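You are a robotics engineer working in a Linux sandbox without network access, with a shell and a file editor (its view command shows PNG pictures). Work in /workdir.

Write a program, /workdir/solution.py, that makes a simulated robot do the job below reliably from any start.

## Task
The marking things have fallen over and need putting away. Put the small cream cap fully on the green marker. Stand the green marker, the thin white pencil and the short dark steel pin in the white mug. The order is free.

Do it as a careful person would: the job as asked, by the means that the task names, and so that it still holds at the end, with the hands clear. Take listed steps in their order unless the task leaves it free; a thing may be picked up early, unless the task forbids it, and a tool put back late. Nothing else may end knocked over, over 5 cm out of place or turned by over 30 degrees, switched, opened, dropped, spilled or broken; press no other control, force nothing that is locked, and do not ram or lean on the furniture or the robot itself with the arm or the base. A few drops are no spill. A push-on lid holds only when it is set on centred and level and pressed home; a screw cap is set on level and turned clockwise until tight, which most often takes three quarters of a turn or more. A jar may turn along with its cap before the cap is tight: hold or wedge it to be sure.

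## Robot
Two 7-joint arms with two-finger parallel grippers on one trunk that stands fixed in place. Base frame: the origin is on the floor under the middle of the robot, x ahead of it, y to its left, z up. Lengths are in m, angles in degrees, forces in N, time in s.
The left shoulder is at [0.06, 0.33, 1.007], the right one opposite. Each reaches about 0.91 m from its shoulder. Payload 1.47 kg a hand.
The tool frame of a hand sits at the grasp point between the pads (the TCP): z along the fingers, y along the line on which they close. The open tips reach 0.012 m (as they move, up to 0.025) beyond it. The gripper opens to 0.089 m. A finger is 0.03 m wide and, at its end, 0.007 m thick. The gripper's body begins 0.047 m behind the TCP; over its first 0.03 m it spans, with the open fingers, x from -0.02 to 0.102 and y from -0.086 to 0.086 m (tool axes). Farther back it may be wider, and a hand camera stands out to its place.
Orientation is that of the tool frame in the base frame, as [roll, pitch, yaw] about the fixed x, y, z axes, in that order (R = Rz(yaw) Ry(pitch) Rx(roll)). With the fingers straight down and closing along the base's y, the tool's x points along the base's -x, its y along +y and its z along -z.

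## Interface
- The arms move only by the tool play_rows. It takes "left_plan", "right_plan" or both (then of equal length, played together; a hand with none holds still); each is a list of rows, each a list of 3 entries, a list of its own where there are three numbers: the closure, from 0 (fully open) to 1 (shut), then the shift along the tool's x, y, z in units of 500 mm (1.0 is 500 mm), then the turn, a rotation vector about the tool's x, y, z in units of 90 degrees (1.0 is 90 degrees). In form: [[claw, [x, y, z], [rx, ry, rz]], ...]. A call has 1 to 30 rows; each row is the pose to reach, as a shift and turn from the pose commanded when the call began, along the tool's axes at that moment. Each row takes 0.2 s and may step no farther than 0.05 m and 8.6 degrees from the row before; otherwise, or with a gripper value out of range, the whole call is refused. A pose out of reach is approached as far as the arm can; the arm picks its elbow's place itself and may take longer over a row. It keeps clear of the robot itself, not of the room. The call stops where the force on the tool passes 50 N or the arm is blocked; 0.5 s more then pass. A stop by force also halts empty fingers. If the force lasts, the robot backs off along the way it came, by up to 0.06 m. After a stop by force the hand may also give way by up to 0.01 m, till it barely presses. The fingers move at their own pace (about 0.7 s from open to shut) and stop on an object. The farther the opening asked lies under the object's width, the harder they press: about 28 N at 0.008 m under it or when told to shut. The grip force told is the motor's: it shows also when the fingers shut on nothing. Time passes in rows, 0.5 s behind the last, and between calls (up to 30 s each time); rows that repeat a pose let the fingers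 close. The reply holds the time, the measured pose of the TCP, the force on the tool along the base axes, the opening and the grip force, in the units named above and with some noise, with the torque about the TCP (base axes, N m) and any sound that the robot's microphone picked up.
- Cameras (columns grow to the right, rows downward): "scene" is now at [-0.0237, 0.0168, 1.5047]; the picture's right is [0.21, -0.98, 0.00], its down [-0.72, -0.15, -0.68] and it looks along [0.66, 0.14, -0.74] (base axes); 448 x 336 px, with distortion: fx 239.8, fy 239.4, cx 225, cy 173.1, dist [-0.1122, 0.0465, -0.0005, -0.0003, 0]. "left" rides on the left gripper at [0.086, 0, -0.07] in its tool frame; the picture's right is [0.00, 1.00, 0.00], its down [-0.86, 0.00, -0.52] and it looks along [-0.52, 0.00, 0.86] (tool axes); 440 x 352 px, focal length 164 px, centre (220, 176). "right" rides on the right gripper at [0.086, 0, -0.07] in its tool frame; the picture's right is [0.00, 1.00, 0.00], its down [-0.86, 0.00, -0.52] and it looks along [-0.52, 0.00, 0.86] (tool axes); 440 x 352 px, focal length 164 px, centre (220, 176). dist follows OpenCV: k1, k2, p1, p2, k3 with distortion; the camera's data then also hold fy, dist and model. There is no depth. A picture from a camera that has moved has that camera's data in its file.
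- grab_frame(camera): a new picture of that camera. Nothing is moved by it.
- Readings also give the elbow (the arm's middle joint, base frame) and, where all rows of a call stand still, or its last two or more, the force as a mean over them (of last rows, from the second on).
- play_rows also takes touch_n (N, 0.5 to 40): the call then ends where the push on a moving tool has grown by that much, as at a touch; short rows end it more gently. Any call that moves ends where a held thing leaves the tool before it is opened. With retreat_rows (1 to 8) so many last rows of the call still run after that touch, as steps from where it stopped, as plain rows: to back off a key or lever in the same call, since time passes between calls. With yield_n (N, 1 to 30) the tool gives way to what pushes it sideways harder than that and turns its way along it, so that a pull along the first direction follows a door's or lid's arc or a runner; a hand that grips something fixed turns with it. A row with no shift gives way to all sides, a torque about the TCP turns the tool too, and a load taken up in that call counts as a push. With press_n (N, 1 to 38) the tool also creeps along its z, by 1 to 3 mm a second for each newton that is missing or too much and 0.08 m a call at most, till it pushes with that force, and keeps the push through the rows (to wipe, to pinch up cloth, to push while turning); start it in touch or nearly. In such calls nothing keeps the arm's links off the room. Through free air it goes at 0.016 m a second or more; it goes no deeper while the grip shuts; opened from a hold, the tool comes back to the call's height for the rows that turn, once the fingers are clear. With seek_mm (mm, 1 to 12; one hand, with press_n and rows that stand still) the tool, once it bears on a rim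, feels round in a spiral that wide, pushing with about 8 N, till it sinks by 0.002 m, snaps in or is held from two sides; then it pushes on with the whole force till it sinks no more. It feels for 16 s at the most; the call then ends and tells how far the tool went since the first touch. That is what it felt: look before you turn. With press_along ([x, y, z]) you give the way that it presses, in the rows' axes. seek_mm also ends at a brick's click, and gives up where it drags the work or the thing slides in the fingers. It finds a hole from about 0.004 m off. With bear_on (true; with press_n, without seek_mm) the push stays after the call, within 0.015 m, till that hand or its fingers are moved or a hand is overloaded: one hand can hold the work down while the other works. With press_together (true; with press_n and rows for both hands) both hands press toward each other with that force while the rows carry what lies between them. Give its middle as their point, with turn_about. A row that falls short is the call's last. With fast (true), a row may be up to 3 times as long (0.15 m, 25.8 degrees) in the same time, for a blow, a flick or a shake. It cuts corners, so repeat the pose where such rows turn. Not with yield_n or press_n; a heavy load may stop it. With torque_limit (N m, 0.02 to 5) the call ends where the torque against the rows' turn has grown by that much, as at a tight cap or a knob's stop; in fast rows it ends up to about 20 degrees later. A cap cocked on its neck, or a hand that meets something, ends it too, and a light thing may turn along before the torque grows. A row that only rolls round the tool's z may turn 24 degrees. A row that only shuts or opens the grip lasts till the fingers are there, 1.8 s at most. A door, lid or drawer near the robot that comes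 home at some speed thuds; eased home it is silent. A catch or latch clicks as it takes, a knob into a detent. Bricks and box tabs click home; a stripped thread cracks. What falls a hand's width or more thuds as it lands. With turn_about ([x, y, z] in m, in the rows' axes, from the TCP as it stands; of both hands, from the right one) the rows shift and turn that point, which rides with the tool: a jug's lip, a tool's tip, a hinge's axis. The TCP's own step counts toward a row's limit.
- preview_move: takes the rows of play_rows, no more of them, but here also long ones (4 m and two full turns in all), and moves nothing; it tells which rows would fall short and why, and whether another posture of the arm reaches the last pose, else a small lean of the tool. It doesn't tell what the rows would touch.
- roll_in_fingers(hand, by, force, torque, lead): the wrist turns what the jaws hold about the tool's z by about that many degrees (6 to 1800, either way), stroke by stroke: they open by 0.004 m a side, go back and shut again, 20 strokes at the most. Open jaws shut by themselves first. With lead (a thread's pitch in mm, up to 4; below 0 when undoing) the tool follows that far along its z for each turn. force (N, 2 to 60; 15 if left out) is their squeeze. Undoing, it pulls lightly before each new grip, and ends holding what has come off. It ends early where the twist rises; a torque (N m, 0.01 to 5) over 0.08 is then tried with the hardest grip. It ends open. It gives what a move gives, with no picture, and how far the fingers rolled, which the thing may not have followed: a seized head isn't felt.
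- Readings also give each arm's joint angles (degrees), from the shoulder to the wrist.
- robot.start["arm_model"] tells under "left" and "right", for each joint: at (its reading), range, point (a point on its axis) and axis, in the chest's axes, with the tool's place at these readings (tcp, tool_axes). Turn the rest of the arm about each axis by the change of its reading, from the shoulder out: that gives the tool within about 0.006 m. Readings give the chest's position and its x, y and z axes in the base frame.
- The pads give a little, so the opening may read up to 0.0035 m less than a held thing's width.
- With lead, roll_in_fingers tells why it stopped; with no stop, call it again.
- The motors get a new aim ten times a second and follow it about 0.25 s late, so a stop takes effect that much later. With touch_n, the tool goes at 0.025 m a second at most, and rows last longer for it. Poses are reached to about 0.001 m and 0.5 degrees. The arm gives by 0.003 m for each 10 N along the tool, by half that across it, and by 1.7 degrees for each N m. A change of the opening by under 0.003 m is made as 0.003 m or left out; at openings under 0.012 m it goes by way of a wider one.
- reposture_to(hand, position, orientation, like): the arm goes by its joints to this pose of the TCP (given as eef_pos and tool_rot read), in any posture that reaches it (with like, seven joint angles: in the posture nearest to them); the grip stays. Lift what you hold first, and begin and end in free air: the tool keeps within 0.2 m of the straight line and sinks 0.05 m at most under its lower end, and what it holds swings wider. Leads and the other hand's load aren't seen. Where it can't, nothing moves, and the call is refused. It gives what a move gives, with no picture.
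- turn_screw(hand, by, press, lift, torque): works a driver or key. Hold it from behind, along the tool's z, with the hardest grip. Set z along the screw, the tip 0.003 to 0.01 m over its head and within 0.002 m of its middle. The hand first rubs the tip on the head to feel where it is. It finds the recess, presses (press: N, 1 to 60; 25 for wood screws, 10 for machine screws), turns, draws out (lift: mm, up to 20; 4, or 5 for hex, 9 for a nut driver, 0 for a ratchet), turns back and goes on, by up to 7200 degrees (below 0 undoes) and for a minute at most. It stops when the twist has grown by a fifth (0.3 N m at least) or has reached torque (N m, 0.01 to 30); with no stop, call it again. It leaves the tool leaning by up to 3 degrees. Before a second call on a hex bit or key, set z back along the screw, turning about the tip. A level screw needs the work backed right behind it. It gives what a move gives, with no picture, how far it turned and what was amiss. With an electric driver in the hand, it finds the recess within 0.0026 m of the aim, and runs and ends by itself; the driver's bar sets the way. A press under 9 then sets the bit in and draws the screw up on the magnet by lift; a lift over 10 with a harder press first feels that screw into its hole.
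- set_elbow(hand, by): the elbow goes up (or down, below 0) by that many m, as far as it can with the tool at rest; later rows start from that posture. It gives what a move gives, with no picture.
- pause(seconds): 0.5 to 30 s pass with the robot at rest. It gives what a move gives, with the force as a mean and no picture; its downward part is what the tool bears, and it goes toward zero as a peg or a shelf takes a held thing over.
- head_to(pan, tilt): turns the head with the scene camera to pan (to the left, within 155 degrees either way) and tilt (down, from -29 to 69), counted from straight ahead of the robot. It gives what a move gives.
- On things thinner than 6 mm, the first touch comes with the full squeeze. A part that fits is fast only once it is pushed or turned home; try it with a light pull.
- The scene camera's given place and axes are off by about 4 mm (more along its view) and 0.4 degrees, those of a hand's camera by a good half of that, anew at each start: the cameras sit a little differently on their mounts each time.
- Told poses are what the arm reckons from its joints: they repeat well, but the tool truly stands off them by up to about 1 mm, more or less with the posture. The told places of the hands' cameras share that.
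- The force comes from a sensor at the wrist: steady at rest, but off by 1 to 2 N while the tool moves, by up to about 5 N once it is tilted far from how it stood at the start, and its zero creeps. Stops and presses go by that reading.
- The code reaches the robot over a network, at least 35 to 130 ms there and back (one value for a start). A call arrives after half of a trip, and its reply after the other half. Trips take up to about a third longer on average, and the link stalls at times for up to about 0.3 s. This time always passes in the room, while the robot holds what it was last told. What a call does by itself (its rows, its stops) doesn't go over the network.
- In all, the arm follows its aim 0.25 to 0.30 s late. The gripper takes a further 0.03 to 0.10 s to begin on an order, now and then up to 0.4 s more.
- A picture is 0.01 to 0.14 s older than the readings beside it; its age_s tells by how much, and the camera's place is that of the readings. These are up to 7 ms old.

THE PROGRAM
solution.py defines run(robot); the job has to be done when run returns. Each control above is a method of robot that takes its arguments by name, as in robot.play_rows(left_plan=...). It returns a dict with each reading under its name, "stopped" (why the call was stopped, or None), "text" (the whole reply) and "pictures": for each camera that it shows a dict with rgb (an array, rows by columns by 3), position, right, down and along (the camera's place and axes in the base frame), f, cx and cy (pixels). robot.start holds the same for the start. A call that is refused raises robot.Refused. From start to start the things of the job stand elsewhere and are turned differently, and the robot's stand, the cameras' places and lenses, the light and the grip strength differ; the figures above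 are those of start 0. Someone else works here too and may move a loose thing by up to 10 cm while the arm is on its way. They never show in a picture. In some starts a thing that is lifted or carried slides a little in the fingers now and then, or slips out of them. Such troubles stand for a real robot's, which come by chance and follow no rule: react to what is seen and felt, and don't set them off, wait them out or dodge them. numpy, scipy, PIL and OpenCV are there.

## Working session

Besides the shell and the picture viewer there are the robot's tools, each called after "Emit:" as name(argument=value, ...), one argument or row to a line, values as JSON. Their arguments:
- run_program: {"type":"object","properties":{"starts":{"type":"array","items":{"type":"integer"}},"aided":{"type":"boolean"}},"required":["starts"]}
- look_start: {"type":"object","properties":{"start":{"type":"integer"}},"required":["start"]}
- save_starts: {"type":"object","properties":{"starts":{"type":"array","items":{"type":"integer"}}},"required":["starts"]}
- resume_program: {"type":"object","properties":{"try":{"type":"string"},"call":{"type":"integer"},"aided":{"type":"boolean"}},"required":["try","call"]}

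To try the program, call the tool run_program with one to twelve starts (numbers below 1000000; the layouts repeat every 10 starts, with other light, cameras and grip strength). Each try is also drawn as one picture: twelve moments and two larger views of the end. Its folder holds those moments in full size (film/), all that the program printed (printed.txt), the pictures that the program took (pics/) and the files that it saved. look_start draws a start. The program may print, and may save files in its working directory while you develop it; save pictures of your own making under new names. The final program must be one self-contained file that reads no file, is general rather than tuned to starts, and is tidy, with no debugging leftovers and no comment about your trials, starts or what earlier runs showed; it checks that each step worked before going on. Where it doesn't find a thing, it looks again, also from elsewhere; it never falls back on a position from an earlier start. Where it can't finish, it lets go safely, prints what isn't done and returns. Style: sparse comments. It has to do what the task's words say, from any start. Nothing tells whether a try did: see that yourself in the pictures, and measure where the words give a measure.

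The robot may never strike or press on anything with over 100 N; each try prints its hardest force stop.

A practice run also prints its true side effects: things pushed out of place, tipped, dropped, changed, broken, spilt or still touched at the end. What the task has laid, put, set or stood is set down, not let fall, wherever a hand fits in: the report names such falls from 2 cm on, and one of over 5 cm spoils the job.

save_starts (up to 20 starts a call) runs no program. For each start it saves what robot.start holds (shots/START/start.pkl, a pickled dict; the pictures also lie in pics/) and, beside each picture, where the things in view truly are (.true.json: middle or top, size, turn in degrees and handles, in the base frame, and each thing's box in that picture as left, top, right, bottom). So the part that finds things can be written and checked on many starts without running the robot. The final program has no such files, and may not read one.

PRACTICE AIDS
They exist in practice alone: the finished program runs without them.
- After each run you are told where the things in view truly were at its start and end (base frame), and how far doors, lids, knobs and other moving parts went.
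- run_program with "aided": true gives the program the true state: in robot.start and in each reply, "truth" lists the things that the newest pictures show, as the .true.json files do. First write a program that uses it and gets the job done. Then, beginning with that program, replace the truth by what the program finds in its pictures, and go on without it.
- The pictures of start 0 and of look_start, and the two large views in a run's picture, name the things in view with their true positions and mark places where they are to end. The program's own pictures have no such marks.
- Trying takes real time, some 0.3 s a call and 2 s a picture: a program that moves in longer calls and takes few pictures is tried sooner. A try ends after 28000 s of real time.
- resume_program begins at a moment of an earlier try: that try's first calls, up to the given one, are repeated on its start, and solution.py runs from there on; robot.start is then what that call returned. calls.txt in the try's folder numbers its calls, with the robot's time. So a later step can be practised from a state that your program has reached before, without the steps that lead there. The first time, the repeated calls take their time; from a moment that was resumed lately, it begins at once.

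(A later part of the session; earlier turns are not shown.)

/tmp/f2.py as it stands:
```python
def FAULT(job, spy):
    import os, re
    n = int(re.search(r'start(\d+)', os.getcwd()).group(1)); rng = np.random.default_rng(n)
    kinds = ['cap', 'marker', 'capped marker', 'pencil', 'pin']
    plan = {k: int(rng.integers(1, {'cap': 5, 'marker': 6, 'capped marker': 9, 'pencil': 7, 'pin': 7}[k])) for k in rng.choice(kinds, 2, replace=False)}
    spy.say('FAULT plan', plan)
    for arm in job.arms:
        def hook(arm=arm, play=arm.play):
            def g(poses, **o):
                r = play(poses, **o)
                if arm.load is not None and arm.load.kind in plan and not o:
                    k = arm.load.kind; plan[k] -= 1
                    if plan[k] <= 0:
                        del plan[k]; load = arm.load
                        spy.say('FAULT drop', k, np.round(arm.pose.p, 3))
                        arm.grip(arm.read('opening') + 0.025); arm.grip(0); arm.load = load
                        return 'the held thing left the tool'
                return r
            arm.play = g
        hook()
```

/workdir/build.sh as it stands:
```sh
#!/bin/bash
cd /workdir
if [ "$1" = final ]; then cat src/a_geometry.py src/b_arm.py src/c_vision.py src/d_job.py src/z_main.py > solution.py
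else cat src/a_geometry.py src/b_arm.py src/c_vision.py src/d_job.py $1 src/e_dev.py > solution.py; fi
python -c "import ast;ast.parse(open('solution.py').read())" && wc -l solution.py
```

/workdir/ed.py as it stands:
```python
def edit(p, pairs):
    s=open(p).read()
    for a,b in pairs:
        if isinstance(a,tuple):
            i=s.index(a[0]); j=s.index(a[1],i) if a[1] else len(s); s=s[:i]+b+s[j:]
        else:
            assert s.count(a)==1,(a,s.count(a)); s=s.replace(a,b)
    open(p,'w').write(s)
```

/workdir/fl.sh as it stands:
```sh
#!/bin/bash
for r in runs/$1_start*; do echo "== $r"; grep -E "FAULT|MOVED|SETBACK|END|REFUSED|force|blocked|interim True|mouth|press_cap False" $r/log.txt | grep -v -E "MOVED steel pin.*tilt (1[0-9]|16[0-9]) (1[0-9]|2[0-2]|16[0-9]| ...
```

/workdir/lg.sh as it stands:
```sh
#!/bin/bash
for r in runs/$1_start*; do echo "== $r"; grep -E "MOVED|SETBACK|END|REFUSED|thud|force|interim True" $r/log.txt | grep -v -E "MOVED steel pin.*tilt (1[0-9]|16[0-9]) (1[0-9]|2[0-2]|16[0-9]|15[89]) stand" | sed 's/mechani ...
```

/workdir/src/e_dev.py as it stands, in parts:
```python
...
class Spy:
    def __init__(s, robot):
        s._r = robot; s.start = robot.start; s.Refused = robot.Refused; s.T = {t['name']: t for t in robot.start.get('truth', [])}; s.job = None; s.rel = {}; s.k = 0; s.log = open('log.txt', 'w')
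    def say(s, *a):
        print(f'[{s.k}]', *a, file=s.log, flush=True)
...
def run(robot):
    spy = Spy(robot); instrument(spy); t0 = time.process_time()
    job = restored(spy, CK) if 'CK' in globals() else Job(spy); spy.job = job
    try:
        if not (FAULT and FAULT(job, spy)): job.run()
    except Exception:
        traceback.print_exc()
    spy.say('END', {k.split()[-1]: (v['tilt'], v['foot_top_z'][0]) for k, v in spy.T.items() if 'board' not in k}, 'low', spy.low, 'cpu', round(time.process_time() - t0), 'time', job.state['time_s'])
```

Emit:
run_program(
  starts=[64,65,66,67,68,69,70,71,72,73],
  aided=true,
)

```text
start 64: the program ran to its end; ended at 7 s after 1 calls; force stops 0; side effects: none; picture: runs/033_start64/film.png
truly, at the start (base frame, m): timber marker middle [0.521, 0.159, 0.876], turned -90.0 degrees; water mug middle [0.687, -0.006, 0.91], turned -157.0 degrees; mechanical pencil middle [0.493, 0.039, 0.874], turned -90.0 degrees; steel pin middle [0.498, -0.06, 0.875], turned -90.0 degrees; marker cap middle [0.53, -0.131, 0.897], turned -90.0 degrees
truly, at the end (base frame, m): timber marker middle [0.521, 0.159, 0.876], turned -90.0 degrees; water mug middle [0.687, -0.006, 0.91], turned -157.0 degrees; mechanical pencil middle [0.493, 0.039, 0.874], turned -90.0 degrees; steel pin middle [0.498, -0.06, 0.875], turned -90.0 degrees; marker cap middle [0.53, -0.131, 0.897], turned -90.0 degrees
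Traceback (most recent call last):
  File "solution.py", line 1486, in run
    if not (FAULT and FAULT(job, spy)): job.run()
                                        ~~~~~~~^^
  File "solution.py", line 1330, in run
    self.survey()
    ~~~~~~~~~~~^^
  File "solution.py", line 1452, in g
    try: r = f(*a, **k)
             ~^^^^^^^^^
  File "solution.py", line 891, in survey
    pictures = self.overview(places)
  File "solution.py", line 844, in overview
    self.make_way(arm)
    ~~~~~~~~~~~~~^^^^^
  File "solution.py", line 806, in make_way
    self.go(arm, rest, 0.03)
    ~~~~~~~^^^^^^^^^^^^^^^^^
  File "solution.py", line 800, in go
    stopped = arm.travel(self.route(arm, goal))
  File "solution.py", line 293, in travel
    stopped = self.play(poses[:count])
  File "solution.py", line 1366, in g
    r = play(poses, **o)
  File "solution.py", line 284, in play
    stopped = self.send([(start.R.T @ (r.p - start.p), w) for r, w in zip(rows[:count], turns)], **options)
  File "solution.py", line 304, in send
    return self.take(self.robot.play_rows(**{f"{self.side}_plan": plan}, **options))
                     ~~~~~~~~~~~~~~~~~~~~^^^^^^^^^^^^^^^^^^^^^^^^^^^^^^^^^^^^^^^^^^
  File "solution.py", line 1391, in call
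    s.low = min(getattr(s, 'low', 9), *[rep.get(x + '_elbow', [0, 0, 9])[2] for x in ('left', 'right')])
            ~~~^^^^^^^^^^^^^^^^^^^^^^^^^^^^^^^^^^^^^^^^^^^^^^^^^^^^^^^^^^^^^^^^^^^^^^^^^^^^^^^^^^^^^^^^^
TypeError: '<' not supported between instances of 'float' and 'function'

start 65: the program ran to its end; ended at 7 s after 1 calls; force stops 0; side effects: none; picture: runs/033_start65/film.png
truly, at the start (base frame, m): timber marker middle [0.471, 0.209, 0.876], turned -90.0 degrees; water mug middle [0.587, -0.067, 0.91], turned -50.0 degrees; mechanical pencil middle [0.443, 0.089, 0.874], turned -90.0 degrees; steel pin middle [0.447, -0.01, 0.875], turned -90.0 degrees; marker cap middle [0.48, -0.081, 0.897], turned -90.0 degrees
truly, at the end (base frame, m): timber marker middle [0.471, 0.209, 0.876], turned -90.0 degrees; water mug middle [0.587, -0.067, 0.91], turned -50.0 degrees; mechanical pencil middle [0.443, 0.089, 0.874], turned -90.0 degrees; steel pin middle [0.447, -0.01, 0.875], turned -90.0 degrees; marker cap middle [0.48, -0.081, 0.897], turned -90.0 degrees
Traceback (most recent call last):
  File "solution.py", line 1486, in run
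    if not (FAULT and FAULT(job, spy)): job.run()
                                        ~~~~~~~^^
  File "solution.py", line 1330, in run
    self.survey()
    ~~~~~~~~~~~^^
  File "solution.py", line 1452, in g
    try: r = f(*a, **k)
             ~^^^^^^^^^
  File "solution.py", line 891, in survey
    pictures = self.overview(places)
  File "solution.py", line 844, in overview
    self.make_way(arm)
    ~~~~~~~~~~~~~^^^^^
  File "solution.py", line 806, in make_way
    self.go(arm, rest, 0.03)
    ~~~~~~~^^^^^^^^^^^^^^^^^
  File "solution.py", line 800, in go
    stopped = arm.travel(self.route(arm, goal))
  File "solution.py", line 293, in travel
    stopped = self.play(poses[:count])
  File "solution.py", line 1366, in g
    r = play(poses, **o)
  File "solution.py", line 284, in play
    stopped = self.send([(start.R.T @ (r.p - start.p), w) for r, w in zip(rows[:count], turns)], **options)
  File "solution.py", line 304, in send
    return self.take(self.robot.play_rows(**{f"{self.side}_plan": plan}, **options))
                     ~~~~~~~~~~~~~~~~~~~~^^^^^^^^^^^^^^^^^^^^^^^^^^^^^^^^^^^^^^^^^^
  File "solution.py", line 1391, in call
    s.low = min(getattr(s, 'low', 9), *[rep.get(x + '_elbow', [0, 0, 9])[2] for x in ('left', 'right')])
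            ~~~^^^^^^^^^^^^^^^^^^^^^^^^^^^^^^^^^^^^^^^^^^^^^^^^^^^^^^^^^^^^^^^^^^^^^^^^^^^^^^^^^^^^^^^^^
TypeError: '<' not supported between instances of 'float' and 'function'

start 66: the program ran to its end; ended at 7 s after 1 calls; force stops 0; side effects: none; picture: runs/033_start66/film.png
truly, at the start (base frame, m): timber marker middle [0.521, 0.159, 0.876], turned -90.0 degrees; water mug middle [0.659, -0.048, 0.91], turned 91.0 degrees; mechanical pencil middle [0.493, 0.039, 0.874], turned -90.0 degrees; steel pin middle [0.498, -0.06, 0.875], turned -90.0 degrees; marker cap middle [0.53, -0.131, 0.897], turned -90.0 degrees
truly, at the end (base frame, m): timber marker middle [0.521, 0.159, 0.876], turned -90.0 degrees; water mug middle [0.659, -0.048, 0.91], turned 91.0 degrees; mechanical pencil middle [0.493, 0.039, 0.874], turned -90.0 degrees; steel pin middle [0.498, -0.06, 0.875], turned -90.0 degrees; marker cap middle [0.53, -0.131, 0.897], turned -90.0 degrees
Traceback (most recent call last):
  File "solution.py", line 1486, in run
    if not (FAULT and FAULT(job, spy)): job.run()
                                        ~~~~~~~^^
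  File "solution.py", line 1330, in run
    self.survey()
    ~~~~~~~~~~~^^
  File "solution.py", line 1452, in g
    try: r = f(*a, **k)
             ~^^^^^^^^^
  File "solution.py", line 891, in survey
    pictures = self.overview(places)
  File "solution.py", line 844, in overview
    self.make_way(arm)
    ~~~~~~~~~~~~~^^^^^
  File "solution.py", line 806, in make_way
    self.go(arm, rest, 0.03)
    ~~~~~~~^^^^^^^^^^^^^^^^^
  File "solution.py", line 800, in go
    stopped = arm.travel(self.route(arm, goal))
  File "solution.py", line 293, in travel
    stopped = self.play(poses[:count])
  File "solution.py", line 1366, in g
    r = play(poses, **o)
  File "solution.py", line 284, in play
    stopped = self.send([(start.R.T @ (r.p - start.p), w) for r, w in zip(rows[:count], turns)], **options)
  File "solution.py", line 304, in send
    return self.take(self.robot.play_rows(**{f"{self.side}_plan": plan}, **options))
                     ~~~~~~~~~~~~~~~~~~~~^^^^^^^^^^^^^^^^^^^^^^^^^^^^^^^^^^^^^^^^^^
  File "solution.py", line 1391, in call
    s.low = min(getattr(s, 'low', 9), *[rep.get(x + '_elbow', [0, 0, 9])[2] for x in ('left', 'right')])
            ~~~^^^^^^^^^^^^^^^^^^^^^^^^^^^^^^^^^^^^^^^^^^^^^^^^^^^^^^^^^^^^^^^^^^^^^^^^^^^^^^^^^^^^^^^^^
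TypeError: '<' not supported between instances of 'float' and 'function'

start 67: the program ran to its end; ended at 7 s after 1 calls; force stops 0; side effects: none; picture: runs/033_start67/film.png
truly, at the start (base frame, m): timber marker middle [0.571, 0.159, 0.876], turned -90.0 degrees; water mug middle [0.741, 0.015, 0.91], turned 37.0 degrees; mechanical pencil middle [0.543, 0.039, 0.874], turned -90.0 degrees; steel pin middle [0.547, -0.06, 0.875], turned -90.0 degrees; marker cap middle [0.58, -0.131, 0.897], turned -90.0 degrees
truly, at the end (base frame, m): timber marker middle [0.571, 0.159, 0.876], turned -90.0 degrees; water mug middle [0.741, 0.015, 0.91], turned 37.0 degrees; mechanical pencil middle [0.543, 0.039, 0.874], turned -90.0 degrees; steel pin middle [0.547, -0.06, 0.875], turned -90.0 degrees; marker cap middle [0.58, -0.131, 0.897], turned -90.0 degrees; pale end board middle [0.733, 0.385, 0.879], turned -128.0 degrees
Traceback (most recent call last):
  File "solution.py", line 1486, in run
    if not (FAULT and FAULT(job, spy)): job.run()
                                        ~~~~~~~^^
  File "solution.py", line 1330, in run
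    self.survey()
    ~~~~~~~~~~~^^
  File "solution.py", line 1452, in g
    try: r = f(*a, **k)
             ~^^^^^^^^^
  File "solution.py", line 891, in survey
    pictures = self.overview(places)
  File "solution.py", line 844, in overview
    self.make_way(arm)
    ~~~~~~~~~~~~~^^^^^
  File "solution.py", line 806, in make_way
    self.go(arm, rest, 0.03)
    ~~~~~~~^^^^^^^^^^^^^^^^^
  File "solution.py", line 800, in go
    stopped = arm.travel(self.route(arm, goal))
  File "solution.py", line 293, in travel
    stopped = self.play(poses[:count])
  File "solution.py", line 1366, in g
    r = play(poses, **o)
  File "solution.py", line 284, in play
    stopped = self.send([(start.R.T @ (r.p - start.p), w) for r, w in zip(rows[:count], turns)], **options)
  File "solution.py", line 304, in send
    return self.take(self.robot.play_rows(**{f"{self.side}_plan": plan}, **options))
                     ~~~~~~~~~~~~~~~~~~~~^^^^^^^^^^^^^^^^^^^^^^^^^^^^^^^^^^^^^^^^^^
  File "solution.py", line 1391, in call
    s.low = min(getattr(s, 'low', 9), *[rep.get(x + '_elbow', [0, 0, 9])[2] for x in ('left', 'right')])
            ~~~^^^^^^^^^^^^^^^^^^^^^^^^^^^^^^^^^^^^^^^^^^^^^^^^^^^^^^^^^^^^^^^^^^^^^^^^^^^^^^^^^^^^^^^^^
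TypeError: '<' not supported between instances of 'float' and 'function'

start 68: the program ran to its end; ended at 8 s after 1 calls; force stops 0; side effects: none; picture: runs/033_start68/film.png
truly, at the start (base frame, m): timber marker middle [0.521, 0.159, 0.876], turned -90.0 degrees; water mug middle [0.684, -0.114, 0.91], turned 117.0 degrees; mechanical pencil middle [0.493, 0.039, 0.874], turned -90.0 degrees; steel pin middle [0.497, -0.06, 0.875], turned -90.0 degrees; marker cap middle [0.53, -0.131, 0.897], turned -90.0 degrees
truly, at the end (base frame, m): timber marker middle [0.521, 0.159, 0.876], turned -90.0 degrees; water mug middle [0.684, -0.114, 0.91], turned 117.0 degrees; mechanical pencil middle [0.493, 0.039, 0.874], turned -90.0 degrees; steel pin middle [0.497, -0.06, 0.875], turned -90.0 degrees; marker cap middle [0.53, -0.131, 0.897], turned -90.0 degrees
Traceback (most recent call last):
  File "solution.py", line 1486, in run
    if not (FAULT and FAULT(job, spy)): job.run()
                                        ~~~~~~~^^
  File "solution.py", line 1330, in run
    self.survey()
    ~~~~~~~~~~~^^
  File "solution.py", line 1452, in g
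    try: r = f(*a, **k)
             ~^^^^^^^^^
  File "solution.py", line 891, in survey
    pictures = self.overview(places)
  File "solution.py", line 844, in overview
    self.make_way(arm)
    ~~~~~~~~~~~~~^^^^^
  File "solution.py", line 806, in make_way
    self.go(arm, rest, 0.03)
    ~~~~~~~^^^^^^^^^^^^^^^^^
  File "solution.py", line 800, in go
    stopped = arm.travel(self.route(arm, goal))
  File "solution.py", line 293, in travel
    stopped = self.play(poses[:count])
  File "solution.py", line 1366, in g
    r = play(poses, **o)
  File "solution.py", line 284, in play
    stopped = self.send([(start.R.T @ (r.p - start.p), w) for r, w in zip(rows[:count], turns)], **options)
  File "solution.py", line 304, in send
    return self.take(self.robot.play_rows(**{f"{self.side}_plan": plan}, **options))
                     ~~~~~~~~~~~~~~~~~~~~^^^^^^^^^^^^^^^^^^^^^^^^^^^^^^^^^^^^^^^^^^
  File "solution.py", line 1391, in call
    s.low = min(getattr(s, 'low', 9), *[rep.get(x + '_elbow', [0, 0, 9])[2] for x in ('left', 'right')])
            ~~~^^^^^^^^^^^^^^^^^^^^^^^^^^^^^^^^^^^^^^^^^^^^^^^^^^^^^^^^^^^^^^^^^^^^^^^^^^^^^^^^^^^^^^^^^
TypeError: '<' not supported between instances of 'float' and 'function'

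start 69: the program ran to its end; ended at 7 s after 1 calls; force stops 0; side effects: none; picture: runs/033_start69/film.png
truly, at the start (base frame, m): timber marker middle [0.521, 0.109, 0.876], turned -90.0 degrees; water mug middle [0.641, -0.198, 0.91], turned -14.0 degrees; mechanical pencil middle [0.493, -0.011, 0.874], turned -90.0 degrees; steel pin middle [0.497, -0.11, 0.875], turned -90.0 degrees; marker cap middle [0.53, -0.181, 0.897], turned -90.0 degrees
truly, at the end (base frame, m): timber marker middle [0.521, 0.109, 0.876], turned -90.0 degrees; water mug middle [0.641, -0.198, 0.91], turned -14.0 degrees; mechanical pencil middle [0.493, -0.011, 0.874], turned -90.0 degrees; steel pin middle [0.497, -0.11, 0.875], turned -90.0 degrees; marker cap middle [0.53, -0.181, 0.897], turned -90.0 degrees
Traceback (most recent call last):
  File "solution.py", line 1486, in run
    if not (FAULT and FAULT(job, spy)): job.run()
                                        ~~~~~~~^^
  File "solution.py", line 1330, in run
    self.survey()
    ~~~~~~~~~~~^^
  File "solution.py", line 1452, in g
    try: r = f(*a, **k)
             ~^^^^^^^^^
  File "solution.py", line 891, in survey
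    pictures = self.overview(places)
  File "solution.py", line 844, in overview
    self.make_way(arm)
    ~~~~~~~~~~~~~^^^^^
  File "solution.py", line 806, in make_way
    self.go(arm, rest, 0.03)
    ~~~~~~~^^^^^^^^^^^^^^^^^
  File "solution.py", line 800, in go
    stopped = arm.travel(self.route(arm, goal))
  File "solution.py", line 293, in travel
    stopped = self.play(poses[:count])
  File "solution.py", line 1366, in g
    r = play(poses, **o)
  File "solution.py", line 284, in play
    stopped = self.send([(start.R.T @ (r.p - start.p), w) for r, w in zip(rows[:count], turns)], **options)
  File "solution.py", line 304, in send
    return self.take(self.robot.play_rows(**{f"{self.side}_plan": plan}, **options))
                     ~~~~~~~~~~~~~~~~~~~~^^^^^^^^^^^^^^^^^^^^^^^^^^^^^^^^^^^^^^^^^^
  File "solution.py", line 1391, in call
    s.low = min(getattr(s, 'low', 9), *[rep.get(x + '_elbow', [0, 0, 9])[2] for x in ('left', 'right')])
            ~~~^^^^^^^^^^^^^^^^^^^^^^^^^^^^^^^^^^^^^^^^^^^^^^^^^^^^^^^^^^^^^^^^^^^^^^^^^^^^^^^^^^^^^^^^^
TypeError: '<' not supported between instances of 'float' and 'function'

start 70: the program ran to its end; ended at 7 s after 1 calls; force stops 0; side effects: none; picture: runs/033_start70/film.png
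truly, at the start (base frame, m): timber marker middle [0.521, 0.159, 0.876], turned -90.0 degrees; water mug middle [0.679, -0.086, 0.91], turned -147.0 degrees; mechanical pencil middle [0.493, 0.039, 0.874], turned -90.0 degrees; steel pin middle [0.498, -0.06, 0.875], turned -90.0 degrees; marker cap middle [0.53, -0.131, 0.897], turned -90.0 degrees
truly, at the end (base frame, m): timber marker middle [0.521, 0.159, 0.876], turned -90.0 degrees; water mug middle [0.679, -0.086, 0.91], turned -147.0 degrees; mechanical pencil middle [0.493, 0.039, 0.874], turned -90.0 degrees; steel pin middle [0.498, -0.06, 0.875], turned -90.0 degrees; marker cap middle [0.53, -0.131, 0.897], turned -90.0 degrees
Traceback (most recent call last):
  File "solution.py", line 1486, in run
    if not (FAULT and FAULT(job, spy)): job.run()
                                        ~~~~~~~^^
  File "solution.py", line 1330, in run
    self.survey()
    ~~~~~~~~~~~^^
  File "solution.py", line 1452, in g
    try: r = f(*a, **k)
             ~^^^^^^^^^
  File "solution.py", line 891, in survey
    pictures = self.overview(places)
  File "solution.py", line 844, in overview
    self.make_way(arm)
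    ~~~~~~~~~~~~~^^^^^
  File "solution.py", line 806, in make_way
    self.go(arm, rest, 0.03)
    ~~~~~~~^^^^^^^^^^^^^^^^^
  File "solution.py", line 800, in go
    stopped = arm.travel(self.route(arm, goal))
  File "solution.py", line 293, in travel
    stopped = self.play(poses[:count])
  File "solution.py", line 1366, in g
    r = play(poses, **o)
  File "solution.py", line 284, in play
    stopped = self.send([(start.R.T @ (r.p - start.p), w) for r, w in zip(rows[:count], turns)], **options)
  File "solution.py", line 304, in send
    return self.take(self.robot.play_rows(**{f"{self.side}_plan": plan}, **options))
                     ~~~~~~~~~~~~~~~~~~~~^^^^^^^^^^^^^^^^^^^^^^^^^^^^^^^^^^^^^^^^^^
  File "solution.py", line 1391, in call
    s.low = min(getattr(s, 'low', 9), *[rep.get(x + '_elbow', [0, 0, 9])[2] for x in ('left', 'right')])
            ~~~^^^^^^^^^^^^^^^^^^^^^^^^^^^^^^^^^^^^^^^^^^^^^^^^^^^^^^^^^^^^^^^^^^^^^^^^^^^^^^^^^^^^^^^^^
TypeError: '<' not supported between instances of 'float' and 'function'

start 71: the program ran to its end; ended at 7 s after 1 calls; force stops 0; side effects: none; picture: runs/033_start71/film.png
truly, at the start (base frame, m): timber marker middle [0.571, 0.209, 0.876], turned -90.0 degrees; water mug middle [0.734, -0.041, 0.91], turned -142.0 degrees; mechanical pencil middle [0.543, 0.089, 0.874], turned -90.0 degrees; steel pin middle [0.547, -0.01, 0.875], turned -90.0 degrees; marker cap middle [0.58, -0.081, 0.897], turned -90.0 degrees
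truly, at the end (base frame, m): timber marker middle [0.571, 0.209, 0.876], turned -90.0 degrees; water mug middle [0.734, -0.041, 0.91], turned -142.0 degrees; mechanical pencil middle [0.543, 0.089, 0.874], turned -90.0 degrees; steel pin middle [0.547, -0.01, 0.875], turned -90.0 degrees; marker cap middle [0.58, -0.081, 0.897], turned -90.0 degrees; pale end board middle [0.733, 0.435, 0.879], turned -128.0 degrees
Traceback (most recent call last):
  File "solution.py", line 1486, in run
    if not (FAULT and FAULT(job, spy)): job.run()
                                        ~~~~~~~^^
  File "solution.py", line 1330, in run
    self.survey()
    ~~~~~~~~~~~^^
  File "solution.py", line 1452, in g
    try: r = f(*a, **k)
             ~^^^^^^^^^
  File "solution.py", line 891, in survey
    pictures = self.overview(places)
  File "solution.py", line 844, in overview
    self.make_way(arm)
    ~~~~~~~~~~~~~^^^^^
  File "solution.py", line 806, in make_way
    self.go(arm, rest, 0.03)
    ~~~~~~~^^^^^^^^^^^^^^^^^
  File "solution.py", line 800, in go
    stopped = arm.travel(self.route(arm, goal))
  File "solution.py", line 293, in travel
    stopped = self.play(poses[:count])
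  File "solution.py", line 1366, in g
    r = play(poses, **o)
  File "solution.py", line 284, in play
    stopped = self.send([(start.R.T @ (r.p - start.p), w) for r, w in zip(rows[:count], turns)], **options)
  File "solution.py", line 304, in send
    return self.take(self.robot.play_rows(**{f"{self.side}_plan": plan}, **options))
                     ~~~~~~~~~~~~~~~~~~~~^^^^^^^^^^^^^^^^^^^^^^^^^^^^^^^^^^^^^^^^^^
  File "solution.py", line 1391, in call
    s.low = min(getattr(s, 'low', 9), *[rep.get(x + '_elbow', [0, 0, 9])[2] for x in ('left', 'right')])
            ~~~^^^^^^^^^^^^^^^^^^^^^^^^^^^^^^^^^^^^^^^^^^^^^^^^^^^^^^^^^^^^^^^^^^^^^^^^^^^^^^^^^^^^^^^^^
TypeError: '<' not supported between instances of 'float' and 'function'

start 72: the program ran to its end; ended at 7 s after 1 calls; force stops 0; side effects: none; picture: runs/033_start72/film.png
truly, at the start (base frame, m): timber marker middle [0.521, 0.109, 0.876], turned -90.0 degrees; water mug middle [0.691, 0.088, 0.91], turned 169.0 degrees; mechanical pencil middle [0.493, -0.011, 0.874], turned -90.0 degrees; steel pin middle [0.497, -0.11, 0.875], turned -90.0 degrees; marker cap middle [0.53, -0.181, 0.897], turned -90.0 degrees
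truly, at the end (base frame, m): timber marker middle [0.521, 0.109, 0.876], turned -90.0 degrees; water mug middle [0.691, 0.088, 0.91], turned 169.0 degrees; mechanical pencil middle [0.493, -0.011, 0.874], turned -90.0 degrees; steel pin middle [0.497, -0.11, 0.875], turned -90.0 degrees; marker cap middle [0.53, -0.181, 0.897], turned -90.0 degrees; pale end board middle [0.683, 0.335, 0.879], turned -128.0 degrees
Traceback (most recent call last):
  File "solution.py", line 1486, in run
    if not (FAULT and FAULT(job, spy)): job.run()
                                        ~~~~~~~^^
  File "solution.py", line 1330, in run
    self.survey()
    ~~~~~~~~~~~^^
  File "solution.py", line 1452, in g
    try: r = f(*a, **k)
             ~^^^^^^^^^
  File "solution.py", line 891, in survey
    pictures = self.overview(places)
  File "solution.py", line 844, in overview
    self.make_way(arm)
    ~~~~~~~~~~~~~^^^^^
  File "solution.py", line 806, in make_way
    self.go(arm, rest, 0.03)
    ~~~~~~~^^^^^^^^^^^^^^^^^
  File "solution.py", line 800, in go
    stopped = arm.travel(self.route(arm, goal))
  File "solution.py", line 293, in travel
    stopped = self.play(poses[:count])
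  File "solution.py", line 1366, in g
    r = play(poses, **o)
  File "solution.py", line 284, in play
    stopped = self.send([(start.R.T @ (r.p - start.p), w) for r, w in zip(rows[:count], turns)], **options)
  File "solution.py", line 304, in send
    return self.take(self.robot.play_rows(**{f"{self.side}_plan": plan}, **options))
                     ~~~~~~~~~~~~~~~~~~~~^^^^^^^^^^^^^^^^^^^^^^^^^^^^^^^^^^^^^^^^^^
  File "solution.py", line 1391, in call
    s.low = min(getattr(s, 'low', 9), *[rep.get(x + '_elbow', [0, 0, 9])[2] for x in ('left', 'right')])
            ~~~^^^^^^^^^^^^^^^^^^^^^^^^^^^^^^^^^^^^^^^^^^^^^^^^^^^^^^^^^^^^^^^^^^^^^^^^^^^^^^^^^^^^^^^^^
TypeError: '<' not supported between instances of 'float' and 'function'

start 73: the program ran to its end; ended at 7 s after 1 calls; force stops 0; side effects: none; picture: runs/033_start73/film.png
truly, at the start (base frame, m): timber marker middle [0.571, 0.209, 0.876], turned -90.0 degrees; water mug middle [0.723, 0.044, 0.91], turned 83.0 degrees; mechanical pencil middle [0.543, 0.089, 0.874], turned -90.0 degrees; steel pin middle [0.547, -0.01, 0.875], turned -90.0 degrees; marker cap middle [0.58, -0.081, 0.897], turned -90.0 degrees
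truly, at the end (base frame, m): timber marker middle [0.571, 0.209, 0.876], turned -90.0 degrees; water mug middle [0.723, 0.044, 0.91], turned 83.0 degrees; mechanical pencil middle [0.543, 0.089, 0.874], turned -90.0 degrees; steel pin middle [0.547, -0.01, 0.875], turned -90.0 degrees; marker cap middle [0.58, -0.081, 0.897], turned -90.0 degrees; pale end board middle [0.733, 0.435, 0.879], turned -128.0 degrees
Traceback (most recent call last):
  File "solution.py", line 1486, in run
    if not (FAULT and FAULT(job, spy)): job.run()
                                        ~~~~~~~^^
  File "solution.py", line 1330, in run
    self.survey()
    ~~~~~~~~~~~^^
  File "solution.py", line 1452, in g
    try: r = f(*a, **k)
             ~^^^^^^^^^
  File "solution.py", line 891, in survey
    pictures = self.overview(places)
  File "solution.py", line 844, in overview
    self.make_way(arm)
    ~~~~~~~~~~~~~^^^^^
  File "solution.py", line 806, in make_way
    self.go(arm, rest, 0.03)
    ~~~~~~~^^^^^^^^^^^^^^^^^
  File "solution.py", line 800, in go
    stopped = arm.travel(self.route(arm, goal))
  File "solution.py", line 293, in travel
    stopped = self.play(poses[:count])
  File "solution.py", line 1366, in g
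    r = play(poses, **o)
  File "solution.py", line 284, in play
    stopped = self.send([(start.R.T @ (r.p - start.p), w) for r, w in zip(rows[:count], turns)], **options)
  File "solution.py", line 304, in send
    return self.take(self.robot.play_rows(**{f"{self.side}_plan": plan}, **options))
                     ~~~~~~~~~~~~~~~~~~~~^^^^^^^^^^^^^^^^^^^^^^^^^^^^^^^^^^^^^^^^^^
  File "solution.py", line 1391, in call
    s.low = min(getattr(s, 'low', 9), *[rep.get(x + '_elbow', [0, 0, 9])[2] for x in ('left', 'right')])
            ~~~^^^^^^^^^^^^^^^^^^^^^^^^^^^^^^^^^^^^^^^^^^^^^^^^^^^^^^^^^^^^^^^^^^^^^^^^^^^^^^^^^^^^^^^^^
TypeError: '<' not supported between instances of 'float' and 'function'
```

```bash
cd /workdir && python - <<'E'
from ed import edit
edit('src/e_dev.py',[("getattr(s, 'low', 9)","s.low"),("s.job = None;","s.job = None; s.low = 9;"),("        traceback.print_exc()","        spy.say('CRASH', traceback.format_exc()); print('CRASH')")])
E
sed -i 's|grep -A12 Traceback $r/printed.txt|grep -A60 CRASH $r/log.txt|' fl.sh lg.sh; rm -rf runs/033_*/p*.pkl; ./build.sh /tmp/f2.py
```

```text
1489 solution.py
```

Emit:
run_program(
  starts=[64,65,66,67,68,69,70,71,72,73],
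  aided=true,
)

```text
start 64: the program ran to its end; ended at 771 s after 488 calls; force stops 0; side effects: none; picture: runs/034_start64/film.png
truly, at the start (base frame, m): timber marker middle [0.521, 0.159, 0.876], turned -90.0 degrees; water mug middle [0.687, -0.006, 0.91], turned -157.0 degrees; mechanical pencil middle [0.493, 0.039, 0.874], turned -90.0 degrees; steel pin middle [0.498, -0.06, 0.875], turned -90.0 degrees; marker cap middle [0.53, -0.131, 0.897], turned -90.0 degrees
truly, at the end (base frame, m): timber marker middle [0.648, -0.009, 0.94], turned -125.0 degrees; water mug middle [0.686, -0.009, 0.91], turned -155.0 degrees; mechanical pencil middle [0.693, -0.036, 0.947], turned 35.0 degrees; steel pin middle [0.714, -0.022, 0.921], turned 167.0 degrees; pale end board middle [0.683, 0.385, 0.879], turned -128.0 degrees; marker cap middle [0.659, -0.005, 1.005], turned -136.0 degrees
the pin has moved; looking again
the pin slipped out of the right hand; looking again
the pin slipped out of the left hand; looking again
the pencil slipped out of the left hand; looking again
the capped marker slipped out of the left hand; looking again
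the capped marker is not to be seen; looking again
the capped marker is not to be seen; looking again
Not done: the capped marker is not in the mug

start 65: the program ran to its end; ended at 1152 s after 650 calls; force stops 0; side effects: pressed on outfeed table with the arm or base; picture: runs/034_start65/film.png
truly, at the start (base frame, m): timber marker middle [0.471, 0.209, 0.876], turned -90.0 degrees; water mug middle [0.587, -0.067, 0.91], turned -50.0 degrees; mechanical pencil middle [0.443, 0.089, 0.874], turned -90.0 degrees; steel pin middle [0.447, -0.01, 0.875], turned -90.0 degrees; marker cap middle [0.48, -0.081, 0.897], turned -90.0 degrees
truly, at the end (base frame, m): timber marker middle [0.46, 0.154, 0.876], turned -90.0 degrees; water mug middle [0.587, -0.067, 0.91], turned -50.0 degrees; mechanical pencil middle [0.585, -0.089, 0.947], turned -157.0 degrees; steel pin middle [0.589, -0.035, 0.921], turned 163.0 degrees; pale end board middle [0.633, 0.435, 0.879], turned -128.0 degrees; marker cap middle [0.611, 0.117, 0.878], turned 3.0 degrees
the cap slipped out of the right hand; looking again
the right hand did not get there (stopped in row 6 (right hand): the arm was blocked; the commanded pose is now the measured one); looking again
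the right hand did not get there (out of reach); looking again
the right hand did not get there (out of reach); looking again
the right hand did not get there (out of reach); looking again
the right hand did not get there (out of reach); looking again
the right hand did not get there (out of reach); looking again
the right hand did not get there (out of reach); looking again
the pin slipped out of the right hand; looking again
Not done: the cap is not on the marker
Not done: the capped marker is not in the mug

start 66: the program ran to its end; ended at 289 s after 179 calls; force stops 0; side effects: none; picture: runs/034_start66/film.png
truly, at the start (base frame, m): timber marker middle [0.521, 0.159, 0.876], turned -90.0 degrees; water mug middle [0.659, -0.048, 0.91], turned 91.0 degrees; mechanical pencil middle [0.493, 0.039, 0.874], turned -90.0 degrees; steel pin middle [0.498, -0.06, 0.875], turned -90.0 degrees; marker cap middle [0.53, -0.131, 0.897], turned -90.0 degrees
truly, at the end (base frame, m): timber marker middle [0.636, -0.083, 0.945], turned -141.0 degrees; water mug middle [0.659, -0.047, 0.91], turned 91.0 degrees; mechanical pencil middle [0.674, -0.032, 0.947], turned -34.0 degrees; steel pin middle [0.671, -0.085, 0.921], turned 36.0 degrees; pale end board middle [0.683, 0.385, 0.879], turned -128.0 degrees; marker cap middle [0.63, -0.089, 1.01], turned -153.0 degrees

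start 67: the program ran to its end; ended at 642 s after 399 calls; force stops 0; side effects: none; picture: runs/034_start67/film.png
truly, at the start (base frame, m): timber marker middle [0.571, 0.159, 0.876], turned -90.0 degrees; water mug middle [0.741, 0.015, 0.91], turned 37.0 degrees; mechanical pencil middle [0.543, 0.039, 0.874], turned -90.0 degrees; steel pin middle [0.547, -0.06, 0.875], turned -90.0 degrees; marker cap middle [0.58, -0.131, 0.897], turned -90.0 degrees
truly, at the end (base frame, m): timber marker middle [0.651, -0.093, 0.91], turned -75.0 degrees; water mug middle [0.741, 0.014, 0.91], turned 38.0 degrees; mechanical pencil middle [0.745, -0.025, 0.947], turned -145.0 degrees; steel pin middle [0.741, 0.026, 0.921], turned -40.0 degrees; pale end board middle [0.733, 0.385, 0.879], turned -128.0 degrees; marker cap middle [0.688, -0.051, 0.943], turned -158.0 degrees
the marker has moved; looking again
the pencil slipped out of the left hand; looking again
the capped marker slipped out of the left hand; looking again
the capped marker is not to be seen; looking again
the capped marker is not to be seen; looking again
Not done: the capped marker is not in the mug

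start 68: the program ran to its end; ended at 330 s after 194 calls; force stops 0; side effects: none; picture: runs/034_start68/film.png
truly, at the start (base frame, m): timber marker middle [0.521, 0.159, 0.876], turned -90.0 degrees; water mug middle [0.684, -0.114, 0.91], turned 117.0 degrees; mechanical pencil middle [0.493, 0.039, 0.874], turned -90.0 degrees; steel pin middle [0.497, -0.06, 0.875], turned -90.0 degrees; marker cap middle [0.53, -0.131, 0.897], turned -90.0 degrees
truly, at the end (base frame, m): timber marker middle [0.679, -0.117, 0.931], turned -10.0 degrees; water mug middle [0.684, -0.111, 0.91], turned 115.0 degrees; mechanical pencil middle [0.691, -0.091, 0.947], turned -36.0 degrees; steel pin middle [0.707, -0.108, 0.921], turned -57.0 degrees; pale end board middle [0.683, 0.385, 0.879], turned -128.0 degrees; marker cap middle [0.639, -0.1, 0.98], turned -25.0 degrees
the capped marker slipped out of the right hand; looking again

start 69: the program ran to its end; ended at 301 s after 186 calls; force stops 0; side effects: none; picture: runs/034_start69/film.png
truly, at the start (base frame, m): timber marker middle [0.521, 0.109, 0.876], turned -90.0 degrees; water mug middle [0.641, -0.198, 0.91], turned -14.0 degrees; mechanical pencil middle [0.493, -0.011, 0.874], turned -90.0 degrees; steel pin middle [0.497, -0.11, 0.875], turned -90.0 degrees; marker cap middle [0.53, -0.181, 0.897], turned -90.0 degrees
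truly, at the end (base frame, m): timber marker middle [0.648, -0.172, 0.945], turned -36.0 degrees; water mug middle [0.641, -0.198, 0.91], turned -14.0 degrees; mechanical pencil middle [0.637, -0.202, 0.928], turned 149.0 degrees; steel pin middle [0.634, -0.217, 0.921], turned 32.0 degrees; marker cap middle [0.653, -0.167, 1.01], turned 43.0 degrees; pale end board middle [0.683, 0.335, 0.879], turned -128.0 degrees

start 70: the program ran to its end; ended at 385 s after 228 calls; force stops 0; side effects: none; picture: runs/034_start70/film.png
truly, at the start (base frame, m): timber marker middle [0.521, 0.159, 0.876], turned -90.0 degrees; water mug middle [0.679, -0.086, 0.91], turned -147.0 degrees; mechanical pencil middle [0.493, 0.039, 0.874], turned -90.0 degrees; steel pin middle [0.498, -0.06, 0.875], turned -90.0 degrees; marker cap middle [0.53, -0.131, 0.897], turned -90.0 degrees
truly, at the end (base frame, m): timber marker middle [0.725, -0.075, 0.945], turned -171.0 degrees; water mug middle [0.682, -0.083, 0.91], turned -148.0 degrees; mechanical pencil middle [0.714, -0.048, 0.947], turned -37.0 degrees; steel pin middle [0.705, -0.097, 0.921], turned 41.0 degrees; pale end board middle [0.683, 0.385, 0.879], turned -128.0 degrees; marker cap middle [0.732, -0.075, 1.01], turned 173.0 degrees
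the capped marker slipped out of the left hand; looking again

start 71: the program ran to its end; ended at 278 s after 178 calls; force stops 0; side effects: none; picture: runs/034_start71/film.png
truly, at the start (base frame, m): timber marker middle [0.571, 0.209, 0.876], turned -90.0 degrees; water mug middle [0.734, -0.041, 0.91], turned -142.0 degrees; mechanical pencil middle [0.543, 0.089, 0.874], turned -90.0 degrees; steel pin middle [0.547, -0.01, 0.875], turned -90.0 degrees; marker cap middle [0.58, -0.081, 0.897], turned -90.0 degrees
truly, at the end (base frame, m): timber marker middle [0.736, -0.063, 0.945], turned -141.0 degrees; water mug middle [0.734, -0.043, 0.91], turned -141.0 degrees; mechanical pencil middle [0.75, -0.047, 0.927], turned -163.0 degrees; steel pin middle [0.756, -0.012, 0.921], turned -44.0 degrees; pale end board middle [0.733, 0.435, 0.879], turned -128.0 degrees; marker cap middle [0.733, -0.071, 1.01], turned -155.0 degrees

start 72: the program ran to its end; ended at 797 s after 408 calls; force stops 0; side effects: none; picture: runs/034_start72/film.png
truly, at the start (base frame, m): timber marker middle [0.521, 0.109, 0.876], turned -90.0 degrees; water mug middle [0.691, 0.088, 0.91], turned 169.0 degrees; mechanical pencil middle [0.493, -0.011, 0.874], turned -90.0 degrees; steel pin middle [0.497, -0.11, 0.875], turned -90.0 degrees; marker cap middle [0.53, -0.181, 0.897], turned -90.0 degrees
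truly, at the end (base frame, m): timber marker middle [0.737, 0.094, 0.945], turned -158.0 degrees; water mug middle [0.693, 0.088, 0.91], turned 168.0 degrees; mechanical pencil middle [0.644, 0.044, 0.874], turned -107.0 degrees; steel pin middle [0.719, 0.062, 0.921], turned -153.0 degrees; pale end board middle [0.683, 0.335, 0.879], turned -128.0 degrees; marker cap middle [0.743, 0.097, 1.01], turned -170.0 degrees
the capped marker slipped out of the left hand; looking again
the pin slipped out of the left hand; looking again
the pencil slipped out of the left hand; looking again
the right hand did not get there (out of reach); looking again
the right hand did not get there (out of reach); looking again
the right hand did not get there (out of reach); looking again
the right hand did not get there (out of reach); looking again
the right hand did not get there (out of reach); looking again
the right hand did not get there (out of reach); looking again
the right hand did not get there (out of reach); looking again
Not done: the pencil is not in the mug

start 73: the program ran to its end; ended at 435 s after 270 calls; force stops 0; side effects: none; picture: runs/034_start73/film.png
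truly, at the start (base frame, m): timber marker middle [0.571, 0.209, 0.876], turned -90.0 degrees; water mug middle [0.723, 0.044, 0.91], turned 83.0 degrees; mechanical pencil middle [0.543, 0.089, 0.874], turned -90.0 degrees; steel pin middle [0.547, -0.01, 0.875], turned -90.0 degrees; marker cap middle [0.58, -0.081, 0.897], turned -90.0 degrees
truly, at the end (base frame, m): timber marker middle [0.712, -0.003, 0.945], turned -140.0 degrees; water mug middle [0.722, 0.041, 0.91], turned 83.0 degrees; mechanical pencil middle [0.751, 0.014, 0.947], turned -143.0 degrees; steel pin middle [0.73, 0.006, 0.921], turned 43.0 degrees; pale end board middle [0.733, 0.435, 0.879], turned -128.0 degrees
the capped marker slipped out of the left hand; looking again
the pencil slipped out of the left hand; looking again
```

```bash
cd /workdir && ./fl.sh 034 16 | cut -c1-170
```

```text
== runs/034_start64
[0] FAULT plan {('capped marker'): 5, ('pin'): 2}
[81] MOVED steel pin [0.498, -0.06, 0.875] -> [0.544, 0.002, 0.875] yaw -90.0 -91.0 tilt 90 90 g travel
[82] SETBACK grasp the pin has moved
[114] MOVED pencil [0.493, 0.039, 0.874] -> [0.456, 0.091, 0.874] yaw -90.0 -81.0 tilt 90 89 g travel
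[114] SETBACK stand the pin slipped out of the right hand
[115] MOVED steel pin [0.488, 0.017, 0.875] -> [0.479, 0.004, 0.875] yaw 57.0 -123.0 tilt 90 90 g travel
[143] FAULT drop pin [ 0.55  -0.015  0.975]
[145] SETBACK stand the pin slipped out of the left hand
[190] done choose_grasp pencil left pencil interim True cost 2.07 yaw -5
[193] done choose_grasp pencil left pencil interim True cost 2.04 yaw -6
[203] SETBACK grasp the pencil slipped out of the left hand
[220] done choose_grasp pencil left pencil interim True cost 1.31 yaw -5
[222] done choose_grasp pencil left pencil interim True cost 1.42 yaw -5
[261] MOVED water mug [0.687, -0.006, 0.91] -> [0.686, -0.009, 0.91] yaw -157.0 -155.0 tilt 0 0 let_go stand
[294] FAULT drop capped marker [0.638 0.004 1.167]
[295] MOVED marker [0.644, -0.015, 1.118] -> [0.648, -0.009, 0.94] yaw -136.0 -125.0 tilt 5 11 g travel
Not done: the capped marker is not in the mug
== runs/034_start65
[0] FAULT plan {('cap'): 3, ('pin'): 2}
[48] FAULT drop cap [ 0.502 -0.021  1.083]
[49] MOVED marker cap [0.496, -0.013, 1.06] -> [0.517, 0.025, 0.878] yaw -77.0 3.0 tilt 23 90 g settle
[54] SETBACK cap_marker the cap slipped out of the right hand
[58] MOVED marker [0.46, 0.155, 0.881] -> [0.46, 0.155, 0.877] yaw -89.0 -90.0 tilt 86 90 put_down g
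[94] mouth_darkness mouth_first 1.17 hd 94
[96] mouth_darkness mouth_first 0.80 hd -86
[147] done press_cap False
[177] done press_cap False
[210] heard None stop stopped in row 3 (right hand): the arm was blocked (forearm on something outside)
[211] heard None stop stopped in row 2 (right hand): the arm was blocked (forearm on something outside)
[212] heard None stop stopped in row 3 (right hand): the arm was blocked (forearm on something outside)
[214] heard None stop stopped in row 1 (right hand): the arm was blocked (forearm on something outside)
[216] heard None stop stopped in row 1 (right hand): the arm was blocked (forearm on something outside)
[218] heard None stop stopped in row 1 (right hand): the arm was blocked (forearm on something outside)
[220] heard None stop stopped in row 1 (right hand): the arm was blocked (forearm on something outside)
Not done: the cap is not on the marker
Not done: the capped marker is not in the mug
== runs/034_start66
[0] FAULT plan {('pin'): 5, ('pencil'): 4}
[75] MOVED marker [0.499, 0.106, 0.88] -> [0.499, 0.105, 0.877] yaw -89.0 -90.0 tilt 86 89 put_down g
[99] FAULT drop pin [ 0.665 -0.073  1.078]
[163] MOVED pencil [0.677, -0.032, 0.947] -> [0.674, -0.032, 0.947] yaw -35.0 -34.0 tilt 6 6 let_go stand
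[179] END {'marker': (7, 0.874), 'mug': (0, 0.87), 'pencil': (6, 0.874), 'pin': (166, 0.874), 'cap': (7, 0.981)} low 1.2139 cpu 21 time 288.6
== runs/034_start67
[0] FAULT plan {('pencil'): 1, ('capped marker'): 4}
[22] MOVED marker [0.571, 0.159, 0.876] -> [0.485, 0.144, 0.877] yaw -90.0 -90.0 tilt 90 90 g travel
[23] MOVED marker [0.485, 0.144, 0.877] -> [0.48, 0.143, 0.877] yaw -90.0 -90.0 tilt 90 90 g settle
[24] SETBACK grasp the marker has moved
[126] done choose_grasp pencil left pencil interim True cost 1.29 yaw -0
[129] done choose_grasp pencil left pencil interim True cost 1.07 yaw -0
[140] FAULT drop pencil [ 0.534 -0.021  0.921]
[141] MOVED pencil [0.533, -0.022, 0.898] -> [0.533, -0.022, 0.874] yaw -150.0 -151.0 tilt 90 90 g travel
[142] SETBACK put_down the pencil slipped out of the left hand
[222] FAULT drop capped marker [ 0.703 -0.008  1.105]
[223] MOVED marker [0.714, -0.021, 1.056] -> [0.664, -0.074, 0.917] yaw -103.0 -96.0 tilt 7 55 g travel
[224] MOVED marker [0.664, -0.074, 0.917] -> [0.651, -0.093, 0.91] yaw -96.0 -75.0 tilt 55 60 g travel
[224] SETBACK stand the capped marker slipped out of the left hand
[399] END {'marker': (60, 0.867), 'mug': (0, 0.87), 'pencil': (6, 0.874), 'pin': (18, 0.874), 'cap': (60, 0.921), 'plate': (0, 0.857)} low 1.0669 cpu 92 time 641.7
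Not done: the capped marker is not in the mug
== runs/034_start68
[0] FAULT plan {('marker'): 5, ('capped marker'): 3}
[129] MOVED water mug [0.684, -0.114, 0.91] -> [0.684, -0.111, 0.91] yaw 117.0 115.0 tilt 0 0 let_go stand
[153] FAULT drop capped marker [ 0.626 -0.138  1.159]
[154] MOVED marker [0.632, -0.124, 1.117] -> [0.679, -0.117, 0.931] yaw -30.0 -10.0 tilt 6 41 g travel
[155] SETBACK stand the capped marker slipped out of the right hand
[194] END {'marker': (41, 0.873), 'mug': (0, 0.87), 'pencil': (6, 0.873), 'pin': (18, 0.874), 'cap': (41, 0.954)} low 1.155 cpu 37 time 330.3
== runs/034_start69
[0] FAULT plan {('cap'): 3, ('capped marker'): 7}
[46] FAULT drop cap [ 0.554 -0.119  1.084]
[47] MOVED marker cap [0.547, -0.111, 1.06] -> [0.548, -0.115, 1.043] yaw -60.0 -60.0 tilt 24 28 g settle
[48] MOVED marker cap [0.548, -0.115, 1.043] -> [0.541, -0.107, 1.046] yaw -60.0 -61.0 tilt 28 24 g settle
[142] MOVED pencil [0.649, -0.169, 0.947] -> [0.655, -0.177, 0.946] yaw -45.0 -44.0 tilt 6 10 let_go stand
[143] MOVED pencil [0.655, -0.177, 0.946] -> [0.637, -0.201, 0.928] yaw -44.0 149.0 tilt 10 44 let_go stand
[186] END {'marker': (6, 0.874), 'mug': (0, 0.87), 'pencil': (44, 0.871), 'pin': (162, 0.874), 'cap': (6, 0.981)} low 1.1541 cpu 25 time 300.6
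== runs/034_start70
[0] FAULT plan {('marker'): 4, ('capped marker'): 3}
[146] FAULT drop capped marker [ 0.595 -0.091  1.106]
[147] MOVED marker [0.603, -0.103, 1.053] -> [0.583, -0.09, 0.877] yaw -144.0 149.0 tilt 7 90 g travel
[148] SETBACK stand the capped marker slipped out of the left hand
[173] done choose_grasp capped marker right capped marker interim True cost 2.53 yaw -123
[175] done choose_grasp capped marker right capped marker interim True cost 2.56 yaw -122
[212] MOVED pencil [0.71, -0.047, 0.947] -> [0.714, -0.048, 0.947] yaw -36.0 -37.0 tilt 6 7 let_go stand
[228] END {'marker': (7, 0.874), 'mug': (0, 0.87), 'pencil': (7, 0.873), 'pin': (162, 0.874), 'cap': (7, 0.981)} low 1.1242 cpu 33 time 385.4
== runs/034_start71
[0] FAULT plan {('marker'): 3, ('pencil'): 4}
[127] FAULT drop pencil [ 0.751 -0.046  1.106]
[128] MOVED pencil [0.761, -0.061, 1.057] -> [0.751, -0.045, 0.927] yaw -156.0 -164.0 tilt 6 44 g settle
[178] END {'marker': (7, 0.874), 'mug': (0, 0.87), 'pencil': (44, 0.871), 'pin': (18, 0.874), 'cap': (7, 0.981)} low 1.1799 cpu 23 time 277.5
== runs/034_start72
[0] FAULT plan {('pencil'): 1, ('pin'): 3}
[77] SETBACK put_down the capped marker slipped out of the left hand
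[111] FAULT drop pin [0.71  0.076 1.077]
[113] SETBACK stand the pin slipped out of the left hand
[150] FAULT drop pencil [0.608 0.071 1.045]
[151] MOVED pencil [0.594, 0.061, 0.996] -> [0.644, 0.044, 0.874] yaw -136.0 -107.0 tilt 39 90 g travel
[152] SETBACK stand the pencil slipped out of the left hand
[168] done choose_grasp pencil left capped marker interim True cost 3.37 yaw -31
[170] done choose_grasp pencil left capped marker interim True cost 3.37 yaw -33
[184] done choose_grasp pencil right pencil interim True cost 3.37 yaw 162
[196] SETBACK pick the right hand did not get there (out of reach)
[212] done choose_grasp pencil right pencil interim True cost 3.35 yaw 162
[223] SETBACK pick the right hand did not get there (out of reach)
[238] done choose_grasp pencil right pencil interim True cost 3.39 yaw 162
[249] SETBACK pick the right hand did not get there (out of reach)
[264] done choose_grasp pencil right pencil interim True cost 3.28 yaw 162
Not done: the pencil is not in the mug
== runs/034_start73
[0] FAULT plan {('pencil'): 2, ('capped marker'): 1}
[82] FAULT drop capped marker [0.545 0.155 0.92 ]
[83] MOVED marker [0.549, 0.155, 0.9] -> [0.548, 0.155, 0.877] yaw -90.0 -90.0 tilt 88 89 g travel
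[84] SETBACK put_down the capped marker slipped out of the left hand
[144] FAULT drop pencil [0.659 0.046 1.094]
[145] MOVED pencil [0.669, 0.028, 1.057] -> [0.572, 0.039, 0.874] yaw -149.0 -94.0 tilt 6 90 g travel
[146] SETBACK stand the pencil slipped out of the left hand
[162] done choose_grasp pencil right pencil interim True cost 1.63 yaw 175
[164] done choose_grasp pencil right pencil interim True cost 1.62 yaw 175
[245] MOVED pencil [0.753, 0.018, 0.947] -> [0.751, 0.014, 0.947] yaw -143.0 -143.0 tilt 6 7 let_go stand
[270] END {'marker': (7, 0.874), 'mug': (0, 0.87), 'pencil': (7, 0.873), 'pin': (161, 0.874), 'cap': (7, 0.981)} low 1.17 cpu 45 time 434.6
```

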